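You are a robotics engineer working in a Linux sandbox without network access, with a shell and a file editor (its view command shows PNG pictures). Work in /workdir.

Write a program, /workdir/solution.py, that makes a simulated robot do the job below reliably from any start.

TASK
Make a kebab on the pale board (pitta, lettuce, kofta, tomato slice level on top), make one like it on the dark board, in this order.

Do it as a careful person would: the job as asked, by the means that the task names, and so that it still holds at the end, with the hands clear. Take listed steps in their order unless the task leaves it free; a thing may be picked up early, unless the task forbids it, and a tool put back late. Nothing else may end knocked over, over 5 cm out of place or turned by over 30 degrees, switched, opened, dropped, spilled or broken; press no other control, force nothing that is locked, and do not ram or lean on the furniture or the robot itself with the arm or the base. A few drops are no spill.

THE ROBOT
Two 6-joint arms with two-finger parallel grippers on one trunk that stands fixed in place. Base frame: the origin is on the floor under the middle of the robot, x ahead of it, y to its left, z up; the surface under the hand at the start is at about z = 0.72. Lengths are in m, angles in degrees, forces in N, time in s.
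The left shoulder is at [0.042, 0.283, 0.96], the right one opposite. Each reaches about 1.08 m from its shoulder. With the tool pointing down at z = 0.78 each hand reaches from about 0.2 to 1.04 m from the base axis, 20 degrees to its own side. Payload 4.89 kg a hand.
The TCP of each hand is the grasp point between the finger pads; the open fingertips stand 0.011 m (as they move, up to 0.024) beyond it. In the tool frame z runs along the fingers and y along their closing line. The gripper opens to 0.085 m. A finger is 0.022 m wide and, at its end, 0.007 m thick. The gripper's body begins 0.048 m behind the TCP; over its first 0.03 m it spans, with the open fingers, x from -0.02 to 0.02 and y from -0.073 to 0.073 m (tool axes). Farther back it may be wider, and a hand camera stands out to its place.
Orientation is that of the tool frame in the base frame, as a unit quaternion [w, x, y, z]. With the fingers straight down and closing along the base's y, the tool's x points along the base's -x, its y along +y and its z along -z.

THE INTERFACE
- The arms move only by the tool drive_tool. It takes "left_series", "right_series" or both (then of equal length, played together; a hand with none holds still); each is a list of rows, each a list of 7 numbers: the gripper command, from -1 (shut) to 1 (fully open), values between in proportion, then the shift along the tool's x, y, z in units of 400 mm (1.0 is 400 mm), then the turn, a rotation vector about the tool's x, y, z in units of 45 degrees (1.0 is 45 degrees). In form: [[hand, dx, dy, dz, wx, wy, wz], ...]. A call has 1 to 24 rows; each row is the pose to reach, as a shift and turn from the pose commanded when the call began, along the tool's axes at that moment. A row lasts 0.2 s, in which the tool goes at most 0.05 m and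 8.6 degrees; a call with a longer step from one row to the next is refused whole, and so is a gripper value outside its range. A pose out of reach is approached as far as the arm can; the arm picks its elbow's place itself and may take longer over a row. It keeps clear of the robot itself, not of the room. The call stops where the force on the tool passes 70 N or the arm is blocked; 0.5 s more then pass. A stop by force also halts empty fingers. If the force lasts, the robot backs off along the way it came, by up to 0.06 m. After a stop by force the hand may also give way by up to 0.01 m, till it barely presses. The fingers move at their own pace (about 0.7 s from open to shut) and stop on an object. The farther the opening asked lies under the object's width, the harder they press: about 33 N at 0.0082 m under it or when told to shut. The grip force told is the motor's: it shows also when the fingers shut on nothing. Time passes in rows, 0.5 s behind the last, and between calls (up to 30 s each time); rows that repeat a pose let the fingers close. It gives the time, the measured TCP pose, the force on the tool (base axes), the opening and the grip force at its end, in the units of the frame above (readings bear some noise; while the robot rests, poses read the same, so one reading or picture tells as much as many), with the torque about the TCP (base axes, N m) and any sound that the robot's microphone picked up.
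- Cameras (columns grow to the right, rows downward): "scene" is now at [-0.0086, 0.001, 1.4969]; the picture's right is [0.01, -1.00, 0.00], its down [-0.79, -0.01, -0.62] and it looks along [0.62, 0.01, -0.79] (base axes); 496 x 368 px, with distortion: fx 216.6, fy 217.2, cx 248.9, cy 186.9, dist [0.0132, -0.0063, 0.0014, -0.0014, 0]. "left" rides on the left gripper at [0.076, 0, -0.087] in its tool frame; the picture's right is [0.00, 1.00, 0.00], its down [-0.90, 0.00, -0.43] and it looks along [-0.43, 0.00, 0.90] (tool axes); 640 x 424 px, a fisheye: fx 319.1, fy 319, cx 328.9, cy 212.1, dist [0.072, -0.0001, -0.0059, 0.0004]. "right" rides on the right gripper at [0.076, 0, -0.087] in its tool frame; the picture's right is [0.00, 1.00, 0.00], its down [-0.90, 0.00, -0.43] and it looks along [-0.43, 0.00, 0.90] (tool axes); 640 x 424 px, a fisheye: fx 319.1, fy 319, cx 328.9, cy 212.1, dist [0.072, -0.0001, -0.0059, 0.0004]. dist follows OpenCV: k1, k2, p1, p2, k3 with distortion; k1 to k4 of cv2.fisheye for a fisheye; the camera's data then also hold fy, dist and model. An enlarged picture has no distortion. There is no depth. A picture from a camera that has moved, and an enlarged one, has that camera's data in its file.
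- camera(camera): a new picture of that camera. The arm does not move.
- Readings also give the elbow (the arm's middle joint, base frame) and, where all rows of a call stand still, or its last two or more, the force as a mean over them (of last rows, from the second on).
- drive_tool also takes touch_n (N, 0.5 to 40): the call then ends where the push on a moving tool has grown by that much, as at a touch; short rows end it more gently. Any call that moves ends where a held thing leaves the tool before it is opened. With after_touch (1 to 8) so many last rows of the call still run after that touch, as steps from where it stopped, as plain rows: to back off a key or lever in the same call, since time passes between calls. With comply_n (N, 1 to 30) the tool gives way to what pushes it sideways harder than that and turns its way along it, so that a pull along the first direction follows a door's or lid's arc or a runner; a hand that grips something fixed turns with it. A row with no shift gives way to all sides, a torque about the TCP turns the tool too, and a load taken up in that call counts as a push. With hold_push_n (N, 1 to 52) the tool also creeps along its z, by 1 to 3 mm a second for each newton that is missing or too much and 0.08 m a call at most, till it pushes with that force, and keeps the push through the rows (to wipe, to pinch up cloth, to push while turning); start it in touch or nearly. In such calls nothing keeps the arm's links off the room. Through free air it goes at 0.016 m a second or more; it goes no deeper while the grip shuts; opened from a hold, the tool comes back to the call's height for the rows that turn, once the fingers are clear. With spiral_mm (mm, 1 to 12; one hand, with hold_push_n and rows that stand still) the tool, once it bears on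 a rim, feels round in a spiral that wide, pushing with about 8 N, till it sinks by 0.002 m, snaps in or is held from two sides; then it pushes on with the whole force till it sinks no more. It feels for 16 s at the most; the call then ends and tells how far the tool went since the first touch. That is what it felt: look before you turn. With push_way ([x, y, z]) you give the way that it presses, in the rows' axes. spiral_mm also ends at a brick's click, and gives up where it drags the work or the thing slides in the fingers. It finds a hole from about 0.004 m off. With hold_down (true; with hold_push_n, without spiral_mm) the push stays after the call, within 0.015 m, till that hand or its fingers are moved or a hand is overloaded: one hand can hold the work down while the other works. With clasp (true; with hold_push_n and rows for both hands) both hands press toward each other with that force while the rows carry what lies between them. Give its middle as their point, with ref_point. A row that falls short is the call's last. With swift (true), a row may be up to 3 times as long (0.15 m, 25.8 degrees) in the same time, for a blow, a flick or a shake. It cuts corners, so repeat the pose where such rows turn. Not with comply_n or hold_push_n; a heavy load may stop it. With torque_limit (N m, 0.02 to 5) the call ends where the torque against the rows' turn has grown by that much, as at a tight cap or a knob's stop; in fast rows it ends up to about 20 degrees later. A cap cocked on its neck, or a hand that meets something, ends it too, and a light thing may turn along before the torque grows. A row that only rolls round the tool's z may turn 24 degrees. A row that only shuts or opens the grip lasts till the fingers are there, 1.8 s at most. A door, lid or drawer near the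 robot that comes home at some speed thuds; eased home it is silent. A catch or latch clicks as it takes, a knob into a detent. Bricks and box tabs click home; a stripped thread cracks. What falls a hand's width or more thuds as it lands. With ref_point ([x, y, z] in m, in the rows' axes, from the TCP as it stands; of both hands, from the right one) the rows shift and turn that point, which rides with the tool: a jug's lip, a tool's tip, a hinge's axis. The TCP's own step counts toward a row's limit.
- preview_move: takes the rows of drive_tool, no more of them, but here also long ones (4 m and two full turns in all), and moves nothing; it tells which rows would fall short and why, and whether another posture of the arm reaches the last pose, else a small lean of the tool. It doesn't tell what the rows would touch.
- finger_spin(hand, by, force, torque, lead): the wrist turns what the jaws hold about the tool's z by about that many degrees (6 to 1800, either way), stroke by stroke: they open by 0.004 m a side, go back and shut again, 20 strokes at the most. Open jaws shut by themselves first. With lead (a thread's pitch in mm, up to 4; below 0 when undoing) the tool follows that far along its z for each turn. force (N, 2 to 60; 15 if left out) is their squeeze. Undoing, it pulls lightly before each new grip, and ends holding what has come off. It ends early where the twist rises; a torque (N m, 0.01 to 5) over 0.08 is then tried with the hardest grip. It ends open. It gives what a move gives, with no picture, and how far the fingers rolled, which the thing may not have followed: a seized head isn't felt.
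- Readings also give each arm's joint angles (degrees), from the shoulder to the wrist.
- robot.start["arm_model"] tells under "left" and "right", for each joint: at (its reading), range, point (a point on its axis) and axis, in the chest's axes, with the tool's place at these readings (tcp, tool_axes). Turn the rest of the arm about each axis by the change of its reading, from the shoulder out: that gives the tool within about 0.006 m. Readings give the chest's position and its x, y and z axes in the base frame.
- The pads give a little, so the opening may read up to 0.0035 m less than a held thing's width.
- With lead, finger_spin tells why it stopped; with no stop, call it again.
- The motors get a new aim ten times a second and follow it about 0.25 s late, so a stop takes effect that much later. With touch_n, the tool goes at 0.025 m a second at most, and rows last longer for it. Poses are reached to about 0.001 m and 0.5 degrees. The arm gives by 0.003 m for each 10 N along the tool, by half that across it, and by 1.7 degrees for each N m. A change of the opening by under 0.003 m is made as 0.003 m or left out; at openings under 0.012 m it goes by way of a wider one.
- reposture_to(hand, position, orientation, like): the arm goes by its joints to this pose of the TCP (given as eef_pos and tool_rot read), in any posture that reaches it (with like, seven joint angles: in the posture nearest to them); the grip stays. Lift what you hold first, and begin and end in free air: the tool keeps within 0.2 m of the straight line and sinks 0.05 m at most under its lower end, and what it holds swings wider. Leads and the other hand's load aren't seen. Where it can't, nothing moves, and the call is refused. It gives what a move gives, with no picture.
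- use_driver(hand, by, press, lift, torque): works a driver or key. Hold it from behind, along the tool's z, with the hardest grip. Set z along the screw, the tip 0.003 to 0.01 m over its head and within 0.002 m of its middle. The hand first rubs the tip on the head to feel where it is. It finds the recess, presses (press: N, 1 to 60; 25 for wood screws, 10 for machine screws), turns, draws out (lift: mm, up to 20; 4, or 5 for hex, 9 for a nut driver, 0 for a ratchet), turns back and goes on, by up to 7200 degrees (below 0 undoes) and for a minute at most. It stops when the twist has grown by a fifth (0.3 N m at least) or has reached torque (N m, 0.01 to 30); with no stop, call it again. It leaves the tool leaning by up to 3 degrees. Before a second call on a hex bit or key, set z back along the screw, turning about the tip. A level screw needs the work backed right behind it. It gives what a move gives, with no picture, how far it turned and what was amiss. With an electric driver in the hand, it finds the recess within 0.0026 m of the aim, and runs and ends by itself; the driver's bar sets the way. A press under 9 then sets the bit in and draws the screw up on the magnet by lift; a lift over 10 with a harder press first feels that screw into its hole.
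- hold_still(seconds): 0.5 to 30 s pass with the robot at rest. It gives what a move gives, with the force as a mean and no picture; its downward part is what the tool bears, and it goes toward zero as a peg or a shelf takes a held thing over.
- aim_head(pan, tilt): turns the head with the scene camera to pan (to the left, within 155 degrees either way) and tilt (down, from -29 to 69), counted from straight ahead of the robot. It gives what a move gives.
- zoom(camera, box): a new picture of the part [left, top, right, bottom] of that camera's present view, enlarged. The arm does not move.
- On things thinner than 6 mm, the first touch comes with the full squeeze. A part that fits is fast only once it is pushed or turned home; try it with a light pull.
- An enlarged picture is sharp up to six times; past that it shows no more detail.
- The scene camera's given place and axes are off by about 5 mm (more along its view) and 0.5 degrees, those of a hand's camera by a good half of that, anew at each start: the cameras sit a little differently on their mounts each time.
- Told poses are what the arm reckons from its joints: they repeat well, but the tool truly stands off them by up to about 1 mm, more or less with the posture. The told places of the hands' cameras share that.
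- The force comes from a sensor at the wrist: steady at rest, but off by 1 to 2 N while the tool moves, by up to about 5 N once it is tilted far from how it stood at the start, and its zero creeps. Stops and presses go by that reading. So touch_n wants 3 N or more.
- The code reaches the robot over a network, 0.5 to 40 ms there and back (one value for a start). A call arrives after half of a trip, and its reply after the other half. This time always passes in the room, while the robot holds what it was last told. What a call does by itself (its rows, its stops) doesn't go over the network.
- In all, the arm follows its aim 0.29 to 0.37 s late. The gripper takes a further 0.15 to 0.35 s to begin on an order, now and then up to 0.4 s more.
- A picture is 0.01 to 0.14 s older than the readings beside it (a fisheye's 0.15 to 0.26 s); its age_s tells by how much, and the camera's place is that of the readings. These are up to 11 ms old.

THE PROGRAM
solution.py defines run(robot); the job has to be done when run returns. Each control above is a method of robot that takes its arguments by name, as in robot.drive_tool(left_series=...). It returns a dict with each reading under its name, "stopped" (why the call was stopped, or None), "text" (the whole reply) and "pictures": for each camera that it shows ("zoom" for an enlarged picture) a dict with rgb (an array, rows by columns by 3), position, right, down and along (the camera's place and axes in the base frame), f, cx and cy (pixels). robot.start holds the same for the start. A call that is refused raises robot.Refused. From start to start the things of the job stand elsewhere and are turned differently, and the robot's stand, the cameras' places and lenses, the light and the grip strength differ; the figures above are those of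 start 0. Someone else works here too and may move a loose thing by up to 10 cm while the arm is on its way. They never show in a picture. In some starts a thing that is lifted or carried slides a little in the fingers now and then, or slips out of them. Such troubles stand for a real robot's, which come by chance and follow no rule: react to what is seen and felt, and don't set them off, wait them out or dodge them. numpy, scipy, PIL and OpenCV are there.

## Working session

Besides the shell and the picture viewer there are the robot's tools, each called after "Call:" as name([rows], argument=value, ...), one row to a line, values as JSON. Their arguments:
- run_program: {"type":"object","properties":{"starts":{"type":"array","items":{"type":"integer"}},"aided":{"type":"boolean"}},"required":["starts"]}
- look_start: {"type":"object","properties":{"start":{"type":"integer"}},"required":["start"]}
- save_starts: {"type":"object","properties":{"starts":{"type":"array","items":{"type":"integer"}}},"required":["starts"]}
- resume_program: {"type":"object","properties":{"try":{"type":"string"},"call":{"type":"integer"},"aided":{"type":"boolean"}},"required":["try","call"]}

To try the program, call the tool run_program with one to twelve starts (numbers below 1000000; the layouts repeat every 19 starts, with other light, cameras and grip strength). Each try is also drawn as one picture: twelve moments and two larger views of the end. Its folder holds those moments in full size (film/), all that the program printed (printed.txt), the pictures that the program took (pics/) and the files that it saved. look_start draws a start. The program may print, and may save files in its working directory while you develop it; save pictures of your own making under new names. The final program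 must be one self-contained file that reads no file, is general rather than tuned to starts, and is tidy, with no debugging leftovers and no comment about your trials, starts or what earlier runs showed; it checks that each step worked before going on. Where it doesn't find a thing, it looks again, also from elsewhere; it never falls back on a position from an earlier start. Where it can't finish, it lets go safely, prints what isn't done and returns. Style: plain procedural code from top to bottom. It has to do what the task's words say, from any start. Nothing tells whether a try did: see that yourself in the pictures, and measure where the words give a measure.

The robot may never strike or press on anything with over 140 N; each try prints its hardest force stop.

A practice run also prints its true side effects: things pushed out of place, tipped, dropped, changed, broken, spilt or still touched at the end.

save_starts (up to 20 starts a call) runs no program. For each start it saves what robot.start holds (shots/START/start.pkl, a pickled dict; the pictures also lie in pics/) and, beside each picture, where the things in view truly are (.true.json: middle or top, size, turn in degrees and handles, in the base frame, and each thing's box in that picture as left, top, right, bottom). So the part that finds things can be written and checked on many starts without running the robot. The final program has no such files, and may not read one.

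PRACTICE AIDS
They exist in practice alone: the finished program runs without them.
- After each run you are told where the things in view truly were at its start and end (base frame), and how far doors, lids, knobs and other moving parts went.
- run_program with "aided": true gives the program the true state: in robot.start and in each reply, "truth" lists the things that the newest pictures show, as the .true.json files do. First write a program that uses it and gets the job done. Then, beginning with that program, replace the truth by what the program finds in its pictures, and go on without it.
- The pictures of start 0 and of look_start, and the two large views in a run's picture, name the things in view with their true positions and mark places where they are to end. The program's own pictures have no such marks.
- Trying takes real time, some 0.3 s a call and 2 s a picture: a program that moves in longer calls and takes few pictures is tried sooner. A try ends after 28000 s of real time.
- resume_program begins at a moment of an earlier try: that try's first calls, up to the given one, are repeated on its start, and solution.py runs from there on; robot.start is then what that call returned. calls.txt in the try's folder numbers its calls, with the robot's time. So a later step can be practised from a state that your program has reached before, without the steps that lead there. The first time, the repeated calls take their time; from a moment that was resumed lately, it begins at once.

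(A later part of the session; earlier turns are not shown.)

```bash
cd /workdir/dev; ls; wc -l p*.py hooks.py; cat p1_head.py p2_see.py
```

```text
build.sh
cal.py
colours.py
cs.py
cs2.py
e1.py
e10.py
e11.py
e12.py
e13.py
e2.py
e3.py
e4.py
e5.py
e6.py
e7.py
e8.py
e9.py
ed.py
fb.py
fing.py
hooks.py
lg.sh
lib.py
mk.sh
mont.py
off.py
outl.py
p1_head.py
p2_see.py
p3_move.py
p4_task.py
pv.py
sm.py
v1
v2
vr.py
vv.py
xlib.py
  159 p1_head.py
  190 p2_see.py
  257 p3_move.py
  318 p4_task.py
    9 pv.py
   72 hooks.py
 1005 total
"""Makes a kebab on the pale board, then one like it on the dark board.

A hand's pose is an array [x, y, z, yaw, lean, opening]: the point midway between the fingertips,
the turn about the vertical and the lean about the tool's x axis in degrees, and the opening.
A thing is a dict of its kind, its middle "xy", its "yaw" and the height "z" on which it rests.
"cell" is a dict of the robot and of all that is known about it and about the table.
"""
from functools import lru_cache
from itertools import product

import cv2
import numpy as np
from scipy.ndimage import binary_dilation, map_coordinates
from scipy.spatial.transform import Rotation

BOARDS = ("pale board", "dark board")
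LAYERS = ("pitta", "lettuce", "kofta", "tomato")
ATTEMPTS = 12
LEAST_FIT = 0.33
FLAT_PITTA_AREA = (0.0127, 0.017)

# Heights in the base frame.
TABLE_Z = 0.72
TRAY_Z = TABLE_Z + 0.004
TRIVET_Z = TABLE_Z + 0.028
CARRY_Z = TABLE_Z + 0.10
HANG_Z = TABLE_Z + 0.235

PARKED = {"left": (0.45, 0.56, 1.0), "right": (0.45, -0.56, 1.0)}
TABLE_MIDDLE = np.array([0.65, -0.03])
FULL_OPENING = 0.085
REACH = 0.92  # from an arm's upright axis, with the tool pointing down

# For each kind: half length, half width and squareness of its outline, the height of that
# outline over what it rests on, and by how much it raises the next layer.
SIZES = {
    "pale board": (0.105, 0.070, 30, 0.018, 0.018),
    "dark board": (0.105, 0.070, 30, 0.018, 0.018),
    "pitta": (0.0845, 0.0545, 2.1, 0.004, 0.007),
    "lettuce": (0.080, 0.042, 2, 0.011, 0.0045),
    "kofta": (0.067, 0.023, 4, 0.010, 0.018),
    "tomato": (0.0225, 0.0225, 2, 0.006, 0.008),
}
# Half of a leaf's green blade, from the notch of its white stalk to its tip.
BLADE = [(-0.030, 0.002), (-0.058, 0.018), (-0.050, 0.024), (-0.040, 0.029), (-0.020, 0.036), (0.0, 0.041),
         (0.020, 0.042), (0.040, 0.040), (0.060, 0.029), (0.070, 0.018), (0.079, 0.002)]

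# The grips on each filling: the place along it, the turn of the hand, its width there and a drawback.
GRIPS = {
    "lettuce": [(-0.006, 0, 0.078, 0), (-0.018, 0, 0.075, 0.3), (0.02, 0, 0.08, 0.5), (-0.038, 0, 0.063, 1.2),
                (0.058, 0, 0.07, 1.4)],
    "kofta": [(0, 0, 0.042, 0), (0.02, 0, 0.042, 0.4), (-0.02, 0, 0.042, 0.4)],
    "tomato": [(0, turn, 0.045, abs(turn) / 300) for turn in (0, 30, -30, 60, -60, 90)],
}
# For each filling: how far under its width the first light squeeze goes, how much deeper each further one,
# and the fingertips' height over its underside.
SQUEEZES = {"lettuce": (0.0038, 0.0018, 0.001), "kofta": (0.012, 0.003, 0.004), "tomato": (0.0057, 0.0017, 0.0015)}
HOLDING_FORCE = 2.2
# How far each layer may lie from the middle of the one below, along it and across it.
TOLERANCE = {"pitta": (0.02, 0.016), "lettuce": (0.02, 0.012), "kofta": (0.02, 0.012), "tomato": (0.02, 0.007)}

# Colours relative to the table's, so that light and colour cast drop out:
# mean and spread of log(red / green), log(blue / green) and log(green).
COLOURS = [
    ("table", (0.00, 0.00, -0.15), (0.06, 0.06, 0.50)),
    ("china", (0.235, -0.235, 0.45), (0.025, 0.028, 0.30)),
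    ("china", (0.23, -0.34, 0.18), (0.022, 0.055, 0.14)),
    ("trivet", (0.50, -0.60, -0.15), (0.05, 0.07, 0.20)),
    ("pale board", (0.38, -0.46, 0.27), (0.03, 0.05, 0.13)),
    ("dark board", (0.42, -0.33, -0.20), (0.04, 0.03, 0.22)),
    ("dark board", (0.33, -0.28, 0.12), (0.03, 0.025, 0.15)),
    ("pitta", (0.31, -0.36, 0.56), (0.05, 0.06, 0.12)),
    ("pitta", (0.24, -0.31, 0.56), (0.035, 0.035, 0.08)),
    ("lettuce", (0.17, -0.72, 0.50), (0.05, 0.10, 0.30)),
    ("kofta", (0.43, -0.42, 0.00), (0.035, 0.04, 0.16)),
    ("tomato", (0.90, -0.48, -0.15), (0.17, 0.18, 0.35)),
]


# ---------------------------------------------------------------- geometry

def heading(yaw):
    """The level unit vector at this angle."""
    return np.array([np.cos(np.radians(yaw)), np.sin(np.radians(yaw))])


def wrap(angle, period=360):
    return (angle + period / 2) % period - period / 2


def distance(a, b):
    return float(np.linalg.norm(np.subtract(a, b)))


def outline(kind):
    """The outline of a kind as a polygon, with its length along x."""
    if kind == "lettuce":
        return np.array(BLADE + [(x, -y) for x, y in reversed(BLADE)])
    length, width, squareness = SIZES[kind][:3]
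    rays = heading(np.arange(0, 360, 2)).T
    return rays / np.linalg.norm(rays / (length, width), ord=squareness, axis=1, keepdims=True)


def offset_from(thing, xy):
    """Points along and across a thing, counted from its middle."""
    return (xy - thing["xy"]) @ np.array([heading(thing["yaw"]), heading(thing["yaw"] + 90)]).T


def point_on(thing, along, across):
    return thing["xy"] + along * heading(thing["yaw"]) + across * heading(thing["yaw"] + 90)


def carried(thing, before, after):
    """A thing as it lies once what carries it has gone from one place and yaw to another."""
    return dict(thing, xy=point_on(after, *offset_from(before, thing["xy"])),
                yaw=thing["yaw"] + after["yaw"] - before["yaw"], z=thing["z"] + after["z"] - before["z"])


def place_of(pose):
    return {"xy": pose[:2], "z": pose[2], "yaw": pose[3]}


def covers(thing, xy, margin=0.0):
    length, width, squareness = SIZES[thing["kind"]][:3]
    return np.linalg.norm(offset_from(thing, xy) / (length + margin, width + margin), ord=squareness, axis=-1) < 1


def top_of(thing):
    return thing["z"] + SIZES[thing["kind"]][4]


def finger_reach(opening):
    """How far the fingertips stand beyond the TCP; they swing forward as they shut."""
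    return np.interp(opening, (0, 0.015, 0.03, 0.045, 0.06, 0.07, 0.085),
                     (0.024, 0.024, 0.0234, 0.0216, 0.0188, 0.0162, 0.011))


def upright(xy, z, yaw, opening):
    return np.array([xy[0], xy[1], z, yaw, 0.0, opening])


def leaning(xy, z, azimuth, lean, opening):
    """The pose that points along an azimuth with the inner edge of its lower fingertip at a place."""
    forward, up = opening / 2 * heading(abs(lean))
    return np.array([*(xy + forward * heading(azimuth)), z + up, wrap(azimuth - 90 * np.sign(lean)), lean, opening])


def tool_frame(pose):
    """The TCP's position and rotation matrix for a pose."""
    axes = Rotation.from_euler("ZX", pose[3:5], degrees=True).as_matrix() @ np.diag([-1.0, 1.0, -1.0])
    return pose[:3] - finger_reach(pose[5]) * axes[:, 2], axes


def read_frame(reading, hand):
    """The TCP's position and rotation matrix in a reading."""
    quaternion = np.roll(reading[hand + "_tool_rot"], -1)
    return np.array(reading[hand + "_eef_pos"]), Rotation.from_quat(quaternion).as_matrix()


# ---------------------------------------------------------------- seeing

def project(picture, points):
    """The pixels (column, row) at which points of the base frame appear."""
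    rays = np.asarray(points) - picture["position"]
    x, y, z = rays @ picture["right"], rays @ picture["down"], rays @ picture["along"]
    dist = picture.get("dist")
    if picture.get("model") == "fisheye":
        radius = np.hypot(x, y) + 1e-9
        angle = np.arctan2(radius, z)
        scale = angle * np.polyval([*dist[::-1], 1], angle ** 2) / radius
    else:
        scale = 1 / np.maximum(z, 1e-3)
        if dist is not None:
            scale = scale * np.polyval([dist[1], dist[0], 1], (x * x + y * y) * scale ** 2)
    return np.stack([picture["cx"] + picture["f"] * x * scale,
                     picture["cy"] + picture.get("fy", picture["f"]) * y * scale], axis=-1)


def level_grid(middle, half, pitch, z):
    """Points of a level square; rows run along y, columns along x."""
    steps = np.arange(-round(half / pitch), round(half / pitch) + 1) * pitch
    x, y = np.meshgrid(middle[0] + steps, middle[1] + steps)
    return np.stack([x, y, np.full_like(x, z)], axis=-1)


def sample(picture, image, points):
    """The values of an image, laid over the picture, at a 2-D array of points; 0 outside."""
    pixels = project(picture, points).astype(np.float32)
    return cv2.remap(image, pixels[..., 0], pixels[..., 1], cv2.INTER_LINEAR)


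def table_colour(picture):
    """The colour in which a camera sees the blue table."""
    rgb = sample(picture, picture["rgb"], level_grid(TABLE_MIDDLE, 0.4, 0.01, TABLE_Z)).reshape(-1, 3).astype(float)
    blue = (rgb[:, 2] > 1.12 * rgb[:, 0]) & (rgb[:, 2] > rgb[:, 1])
    return np.median(rgb[blue] if blue.any() else rgb, axis=0)


def mount_error(reading, hand):
    """How far a hand's camera sits off its told place (tool axes), from the fingers' light flanks."""
    picture = reading["pictures"][hand]
    position, axes = read_frame(reading, hand)
    grey = cv2.GaussianBlur(picture["rgb"].mean(axis=2), (0, 0), 1.0)
    inner, outer, root = reading[hand + "_width"] / 2 + 0.002, reading[hand + "_width"] / 2 + 0.007, -0.0265
    marks = []
    for side in (-1, 1):
        for light in (-1, 1):
            inset = 0.0007 * light
            marks += [(0.011, side * y, z, light) for y in (inner + inset, outer - inset)
                      for z in np.linspace(-0.024, 0, 9)]
            marks += [(0.011, side * y, root + inset, light) for y in np.linspace(inner + 0.001, outer - 0.001, 6)]
    marks = np.array(marks)
    best = np.zeros(3)
    for span, count in ((0.011, 27), (0.001, 11)):
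        steps = np.linspace(-span, span, count)
        shifts = best + np.stack(np.meshgrid(steps, steps, steps), axis=-1).reshape(-1, 3)
        pixels = project(picture, position + (marks[:, :3] - shifts[:, None]) @ axes.T)
        contrast = map_coordinates(grey, [pixels[..., 1], pixels[..., 0]], order=1) @ marks[:, 3]
        best = shifts[contrast.argmax()]
    return best


def gripper_mask(picture, reading, hand):
    """1 where a hand's camera sees past its own gripper, else 0."""
    position, axes = read_frame(reading, hand)
    half = reading[hand + "_width"] / 2
    tip = finger_reach(2 * half)
    mask = np.ones(picture["rgb"].shape[:2], np.uint8)
    for side in (-1, 1):
        sections = [(0.011, half, half + 0.008, tip), (0.011, half, half + 0.012, tip - 0.036),
                    (0.016, half - 0.004, half + 0.021, tip - 0.046), (0.020, 0.005, half + 0.03, -0.058)]
        for pair in zip(sections, sections[1:]):
            corners = [(x, side * y, z) for depth, near, far, z in pair for x in (-depth, depth) for y in (near, far)]
            pixels = project(picture, position + np.array(corners) @ axes.T)
            cv2.fillConvexPoly(mask, cv2.convexHull(pixels.round().astype(np.int32)), 0)
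    return cv2.erode(mask, np.ones((5, 5), np.uint8))


def colour_features(rgb, table_rgb):
    red, green, blue = np.moveaxis(np.log(np.clip(rgb, 1, 255) / table_rgb).astype(np.float32), -1, 0)
    return red - green, blue - green, green


def classify(picture, mask=1):
    """Adds to a picture an image for each colour: +1 where it is, -1 where it is not, 0 where hidden."""
    table_rgb = table_colour(picture)
    features = colour_features(cv2.GaussianBlur(picture["rgb"].astype(np.float32), (0, 0), 1.0), table_rgb)
    weights = {}
    for name, (red, blue, level), spreads in COLOURS:
        means = colour_features(table_rgb * np.exp([level + red, level, level + blue]), table_rgb)
        misfit = sum(((value - mean) / spread) ** 2 for value, mean, spread in zip(features, means, spreads))
        weights[name] = weights.get(name, 0) + (1 + misfit / 6) ** -5
    total = sum(weights.values()) + 1e-4
    weights["kofta"] += 0.5 * weights["dark board"] + 0.3 * weights["pale board"]  # its shade and its shine
    weights["pitta"] += 0.3 * weights["china"]  # where it is bleached by the light
    return dict(picture, evidence={name: ((2 * weight / total - 1) * mask).astype(np.float32)
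                                   for name, weight in weights.items()})


@lru_cache(maxsize=None)
def template(kind, pitch):
    """Weights that add up to +1/2 on a band inside a kind's outline and to -1/2 on one outside."""
    half = int((np.linalg.norm(outline(kind), axis=1).max() + 0.012) / pitch)
    fine = np.zeros((8 * half + 4, 8 * half + 4), np.uint8)
    cv2.fillPoly(fine, [np.round((outline(kind) * 4 / pitch + 4 * half + 1.5) * 16).astype(np.int32)], 1, shift=4)
    depth = (cv2.distanceTransform(fine, cv2.DIST_L2, 5) - cv2.distanceTransform(1 - fine, cv2.DIST_L2, 5)) * pitch / 4
    inside, outside = (depth > 0) & (depth < 0.014), (depth < 0) & (depth > -0.008)
    weights = (inside / inside.sum() - outside / outside.sum()).astype(np.float32)
    return 8 * cv2.resize(weights, None, fx=0.25, fy=0.25, interpolation=cv2.INTER_AREA)


def match(view, kind, z, middle, reach, pitch, yaws, but):
    """For each place within reach of a middle: the place, how well the kind fits there and at which yaw."""
    weights = template(kind, pitch)
    half = weights.shape[0] // 2
    grid = level_grid(middle, (round(reach / pitch) + half) * pitch, pitch, z + SIZES[kind][3])
    evidence = sample(view, view["evidence"][kind], grid)
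    for other in but:
        evidence[covers(other, grid[..., :2], 0.006)] = -1
    fits = np.array([cv2.matchTemplate(
        evidence, cv2.warpAffine(weights, cv2.getRotationMatrix2D((half, half), -float(yaw), 1), weights.shape),
        cv2.TM_CCORR) for yaw in yaws])
    return grid[half:-half, half:-half, :2].reshape(-1, 2), fits.max(axis=0).ravel(), yaws[fits.argmax(axis=0).ravel()]


def locate(view, kind, z, near, reach, but=()):
    """The thing of this kind near a place, other than the things "but"; None if none is seen."""
    yaws = np.arange(0, {"tomato": 1, "lettuce": 360}.get(kind, 180), 6.0)
    places, fits, yaws = match(view, kind, z, near, reach, 0.003, yaws, but)
    best = np.argmax(fits - 0.25 * np.linalg.norm(places - near, axis=1) / max(reach, 0.12))
    places, fits, yaws = match(view, kind, z, places[best], 0.006, 0.001, yaws[best] + np.arange(-6.0, 7.0), but)
    best = fits.argmax()
    if fits[best] < LEAST_FIT:
        return None
    return {"kind": kind, "xy": places[best], "yaw": yaws[best], "z": z, "fit": float(fits[best])}


def find_bread(view, z, near, reach, but=()):
    """The patch of pitta nearest to a place, whatever its shape, with the points of its rim; or None."""
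    grid = level_grid(near, reach + 0.1, 0.002, z)
    evidence = cv2.GaussianBlur(sample(view, view["evidence"]["pitta"], grid), (0, 0), 1.5)
    for other in but:
        evidence[covers(other, grid[..., :2], 0.02)] = -1
    bread = cv2.morphologyEx((evidence > 0.02).astype(np.uint8), cv2.MORPH_CLOSE, np.ones((5, 5), np.uint8))
    bread = cv2.morphologyEx(bread, cv2.MORPH_OPEN, cv2.getStructuringElement(cv2.MORPH_ELLIPSE, (7, 7)))
    patches = []
    for contour in cv2.findContours(bread, cv2.RETR_EXTERNAL, cv2.CHAIN_APPROX_NONE)[0]:
        rim = grid[contour[:, 0, 1], contour[:, 0, 0], :2]
        area = cv2.contourArea(contour) * 0.002 ** 2
        if 0.003 < area < 0.025 and distance(rim.mean(axis=0), near) < reach:
            x, y = np.linalg.svd(rim - rim.mean(axis=0), full_matrices=False)[2][0]
            patches.append({"kind": "pitta", "xy": rim.mean(axis=0), "yaw": np.degrees(np.arctan2(y, x)), "z": z,
                            "rim": rim, "area": area})
    return min(patches, key=lambda patch: distance(patch["xy"], near), default=None)


def clutter(view, thing):
    """A function that tells which share of some points near a thing is not on bare table or bare china."""
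    grid = level_grid(thing["xy"], 0.11, 0.001, thing["z"] + 0.004)
    table, china = (sample(view, view["evidence"][name], grid) > 0 for name in ("table", "china"))
    taken = ~(table | (china & ~binary_dilation(table, iterations=6)))
    return lambda xy: map_coordinates(taken.astype(float), ((xy - grid[0, 0, :2]) / 0.001).T[::-1], order=1).mean()


def table_beside(view, rim, azimuth, z):
    """Whether there is bare table where a finger comes in along an azimuth toward a point of a rim."""
    out, across = np.meshgrid(np.linspace(0.007, 0.03, 11), np.linspace(-0.017, 0.017, 15))
    xy = rim - out[..., None] * heading(azimuth) + across[..., None] * heading(azimuth + 90)
    return np.mean(sample(view, view["evidence"]["table"], np.dstack([xy, np.full_like(out, z)])) > 0) > 0.97


def measure_rim(views, middle, azimuth):
    """The distance from a pitta's middle back along an azimuth to its rim, and the rim's height.

    The rim's height is the one at which two views agree on that distance.
    """
    heights = np.arange(TABLE_Z - 0.01, TABLE_Z + 0.05, 0.001)
    out, z = np.meshgrid(np.arange(0.03, 0.125, 0.0005), heights)
    radii = []
    for view in views:
        table = 0
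        for across in np.linspace(-0.008, 0.008, 5):
            xy = middle - out[..., None] * heading(azimuth) + across * heading(azimuth + 90)
            table = table + sample(view, view["evidence"]["table"], np.dstack([xy, z]))
        radii.append(out[0, np.cumsum(table, axis=1).argmin(axis=1)])
    best = np.abs(radii[0] - radii[1]).argmin()
    return radii[0][best], heights[best]
```

```bash
cd /workdir/dev; cat p3_move.py
```

```text
# ---------------------------------------------------------------- moving

def adopt_reading(cell, hand):
    """Takes the measured pose of a hand as the one that it is told to hold."""
    position, axes = cell["frame"][hand] = read_frame(cell["reading"], hand)
    opening = cell["pose"][hand][5]
    yaw = np.degrees(np.arctan2(-axes[1, 0], -axes[0, 0]))
    lean = np.degrees(np.arctan2(axes[:2, 2] @ heading(yaw + 90), -axes[2, 2]))
    cell["pose"][hand] = np.array([*(position + finger_reach(opening) * axes[:, 2]), yaw, lean, opening])


def rows_to(cell, hand, poses):
    position, axes = cell["frame"][hand]
    rows = []
    for pose in poses:
        new_position, new_axes = tool_frame(pose)
        rows.append([2 * pose[5] / FULL_OPENING - 1, *(axes.T @ (new_position - position) / 0.4),
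                     *(Rotation.from_matrix(axes.T @ new_axes).as_rotvec(degrees=True) / 45)])
    return {hand + "_series": np.array(rows).tolist()}


def drive(cell, hand, waypoints, step=0.045, **options):
    """Moves a hand through poses in straight lines. False if it was stopped or fell short."""
    poses = [cell["pose"][hand]]
    for goal in waypoints:
        length = distance(goal[:3], poses[-1][:3])
        count = max(length / step, (length + 0.013) / 0.046, distance(goal[3:5], poses[-1][3:5]) / 7.5)
        line = np.linspace(poses[-1], goal, int(np.ceil(count)) + 1)[1:]
        line[:, 5] = goal[5]
        poses.extend(line)
    for first in range(1, len(poses), 22):
        part = poses[max(first - 1, 1):first + 22]
        reading = cell["reading"] = cell["robot"].drive_tool(**rows_to(cell, hand, part), **options)
        cell["pose"][hand], cell["frame"][hand] = part[-1], tool_frame(part[-1])
        (position, axes), (told_position, told_axes) = read_frame(reading, hand), cell["frame"][hand]
        short, askew = distance(position, told_position), distance(axes, told_axes)
        if reading["stopped"] or short > 0.003 or askew > 0.04:
            adopt_reading(cell, hand)
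        if reading["stopped"] or short > 0.015 or askew > 0.15:
            return False
    return True


def raised(pose, by):
    return pose + (0, 0, by, 0, 0, 0)


def travel(cell, hand, goal, clear_z=CARRY_Z):
    """Moves a hand to a pose, keeping at least at clear_z between the two places."""
    pose = cell["pose"][hand]
    waypoints = []
    if distance(pose[:2], goal[:2]) > 0.02 or distance(pose[3:5], goal[3:5]) > 20:
        waypoints = [raised(end, clear_z - end[2]) for end in (pose, goal) if end[2] < clear_z - 0.005]
    return drive(cell, hand, waypoints + [goal])


def set_opening(cell, hand, opening, **options):
    """Moves the fingers alone. Gives the grip force."""
    row = [2 * float(opening) / FULL_OPENING - 1, 0, 0, 0, 0, 0, 0]
    reading = cell["reading"] = cell["robot"].drive_tool(**{hand + "_series": [row]}, **options)
    position, axes = cell["frame"][hand]
    cell["pose"][hand] = np.array([*(position + finger_reach(opening) * axes[:, 2]), *cell["pose"][hand][3:5], opening])
    if reading["stopped"] or options:
        adopt_reading(cell, hand)
    return reading[hand + "_grip_force"]


def squeeze(cell, hand, openings, free, **options):
    """Closes the fingers to each of these openings in turn, from a free one, until they hold something."""
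    for opening in openings:
        if set_opening(cell, hand, opening, **options) >= HOLDING_FORCE:
            return True
        set_opening(cell, hand, free)
    return False


def in_reach(cell, hand, poses):
    """Whether a hand could go through these poses in turn."""
    path = [cell["pose"][hand]]
    for goal in poses:
        path.extend(np.linspace(path[-1], goal, int(abs(goal[3] - path[-1][3]) / 120) + 2)[1:])
    try:
        return "would fall short" not in cell["robot"].preview_move(**rows_to(cell, hand, path[1:]))["text"]
    except cell["robot"].Refused:
        return False


def park(cell, hand):
    """Takes an empty hand up and to its own side, out of the way and out of the view."""
    goal = np.array([*PARKED[hand], 0, 0, FULL_OPENING])
    if distance(cell["pose"][hand][:3], goal[:3]) > 0.05:
        travel(cell, hand, goal)


def other_hand(hand):
    return "left" if hand == "right" else "right"


def holds(cell, hand):
    return cell["reading"][hand + "_grip_force"] > 0.7


def put_down(cell, hand):
    """Lowers whatever a hand still holds until it touches, and lets go."""
    if holds(cell, hand):
        pose = cell["pose"][hand]
        drive(cell, hand, [raised(pose, TABLE_Z + 0.004 - pose[2])], step=0.005, touch_n=3)
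        set_opening(cell, hand, min(pose[5] + 0.025, FULL_OPENING))
        drive(cell, hand, [raised(cell["pose"][hand], 0.05)])


def wrist_yaw(cell, hand, yaw):
    """This yaw or its opposite: the one inside the wrist's range that is nearest to the present one."""
    yaws = wrap(yaw, 180) + np.array([-180, 0, 180])
    return min(yaws[np.abs(yaws) <= 105], key=lambda each: abs(each - cell["pose"][hand][3]))


def viewing_yaw(cell, hand, thing):
    """The yaw at which the fingers close across a filling, and along a pitta or a board."""
    return wrist_yaw(cell, hand, thing["yaw"] + (0 if thing["kind"] in GRIPS else 90))


def choose_hand(cell, thing, target):
    """The hand that best reaches both a thing and where it is to go, with the other one parked."""
    stretch = {hand: max(distance(cell["axis"][hand], each["xy"]) for each in (thing, target)) for hand in PARKED}
    hand = "left" if thing["kind"] == "pitta" else "right"
    if stretch[hand] > REACH - 0.07:
        hand = min(stretch, key=stretch.get)
    park(cell, other_hand(hand))
    return hand


# ---------------------------------------------------------------- finding things

def look(cell, hand):
    """A classified picture from a hand's camera."""
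    reading = cell["reading"]
    picture = dict(cell["robot"].camera(camera=hand)["pictures"][hand])
    picture["position"] = picture["position"] + read_frame(reading, hand)[1] @ cell["mount"][hand]
    return classify(picture, gripper_mask(picture, reading, hand))


def look_from(cell, hand, xy, z, yaw, opening=FULL_OPENING):
    """A classified picture with the fingertips at a place, or as near to it as the arm easily reaches."""
    out = xy - cell["axis"][hand]
    out *= min(1, (REACH - 0.01 - 0.25 * (z - TABLE_Z)) / np.linalg.norm(out))
    travel(cell, hand, upright(cell["axis"][hand] + out, z, yaw, opening))
    return look(cell, hand)


def overview(cell):
    """A classified, enlarged picture of the table from the head, with both hands parked."""
    for hand in PARKED:
        park(cell, hand)
    whole = cell["robot"].camera(camera="scene")["pictures"]["scene"]
    corners = project(whole, [(*(TABLE_MIDDLE + (x, y)), TABLE_Z) for x in (-0.36, 0.36) for y in (-0.6, 0.6)])
    box = np.clip([corners.min(axis=0), corners.max(axis=0)], 0, whole["rgb"].shape[1::-1]).astype(int)
    return classify(cell["robot"].zoom(camera="scene", box=box.ravel().tolist())["pictures"]["zoom"])


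def floor_heights(kind):
    """The heights at which a kind may rest when it is not on a board."""
    return {"pitta": (TRIVET_Z, TABLE_Z), **dict.fromkeys(BOARDS, (TABLE_Z,))}.get(kind, (TRAY_Z,))


def stack_height(cell, kind, xy):
    """The top of the board, or of the layers on it, that a thing here would rest on; None if there is none."""
    tops = [top_of(layer) for stack in cell["stacks"].values() for layer in stack
            if kind in LAYERS and layer["kind"] != kind and covers(layer, xy)]
    return max(tops, default=None)


def settle(cell, view, kind, near, reach, but):
    """The outline of this kind that fits best near a place, at the height of whatever it lies on; or None."""
    expected = stack_height(cell, kind, near)
    heights = floor_heights(kind) + (() if expected is None else (expected,))
    found = [thing for thing in (locate(view, kind, z, near, reach, but) for z in heights) if thing]
    if not found:
        return None
    thing = max(found, key=lambda each: each["fit"] - distance(each["xy"], near) * 0.25 / max(reach, 0.12))
    z = stack_height(cell, kind, thing["xy"])
    if z is None and thing["z"] not in floor_heights(kind):
        z = floor_heights(kind)[-1]
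    return thing if z in (None, thing["z"]) else locate(view, kind, z, thing["xy"], 0.03, but)


def spot(cell, view, kind, near, reach, but=()):
    """A loose thing of this kind in a view, or None. A pitta that does not lie flat is given with its "rim"."""
    but = [*but, *(layer for stack in cell["stacks"].values() for layer in stack[1:] if layer["kind"] == kind)]
    if kind != "pitta":
        return settle(cell, view, kind, near, reach, but)
    bread = find_bread(view, TABLE_Z + 0.02, near, reach, but)
    flat = bread and settle(cell, view, kind, bread["xy"], 0.04, but)
    if flat is None or flat["fit"] < 0.45:
        return bread
    scale = (view["position"][2] - flat["z"] - SIZES[kind][3]) / (view["position"][2] - bread["z"])
    return flat if FLAT_PITTA_AREA[0] < bread["area"] * scale ** 2 < FLAT_PITTA_AREA[1] else bread


def search(cell, kind):
    """Looks all over the table for one of a kind that is not in the stock: from the head, then with each hand."""
    known = cell["stock"].get(kind, ())
    thing = spot(cell, overview(cell), kind, TABLE_MIDDLE, 0.6, known)
    for hand, side in (("left", 1), ("right", -1)):
        for x, y in ((0.42, 0.3), (0.72, 0.3), (0.72, 0.0), (0.42, 0.0)):
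            if thing is None:
                park(cell, other_hand(hand))
                place = np.array([x, side * y])
                thing = spot(cell, look_from(cell, hand, place, TABLE_Z + 0.25, 0), kind, place, 0.3, known)
    return thing


def survey(cell):
    """Notes roughly where the ingredients and the boards are."""
    view = overview(cell)
    for kind in LAYERS:
        cell["stock"][kind] = []
        for _ in BOARDS:
            thing = locate(view, kind, floor_heights(kind)[0], TABLE_MIDDLE, 0.6, cell["stock"][kind])
            if thing:
                cell["stock"][kind].append(thing)
    for kind in BOARDS:
        board = locate(view, kind, TABLE_Z, TABLE_MIDDLE, 0.6) or search(cell, kind)
        cell["stacks"][kind] = [board] if board else []


def inspect(cell, hand, thing):
    """Looks at a thing from above. Gives it as it really lies, with the view; None if it is nowhere near."""
    kind = thing["kind"]
    near, far = 0.10 if kind in GRIPS else 0.14, 0.24
    height = near
    for _ in range(5):
        yaw = viewing_yaw(cell, hand, thing)
        view = look_from(cell, hand, thing["xy"] + 0.03 * heading(yaw), thing["z"] + height, yaw)
        seen = spot(cell, view, kind, thing["xy"], 0.12 if height == near else 0.2)
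        if seen and height == near and distance(seen["xy"], thing["xy"]) < 0.035:
            return dict(seen, view=view)
        if not seen and height == far:
            break
        thing, height = (seen, near) if seen else (thing, far)
    return None


def follow_stack(cell, view, stack, reach=0.12):
    """Finds the top of a stack again, and notes it if the stack has been moved. False if it is not seen."""
    top = stack[-1]
    but = [layer for other in cell["stacks"].values() for layer in other
           if other is not stack and layer["kind"] == top["kind"]]
    seen = locate(view, top["kind"], top["z"], top["xy"], reach, but)
    if seen is None:
        return False
    turn = wrap(seen["yaw"] - top["yaw"], 180)
    if len(stack) == 1 or distance(seen["xy"], top["xy"]) > 0.008 or abs(turn) > 8:
        stack[:] = [carried(layer, top, dict(seen, yaw=top["yaw"] + turn)) for layer in stack]
    return True
```

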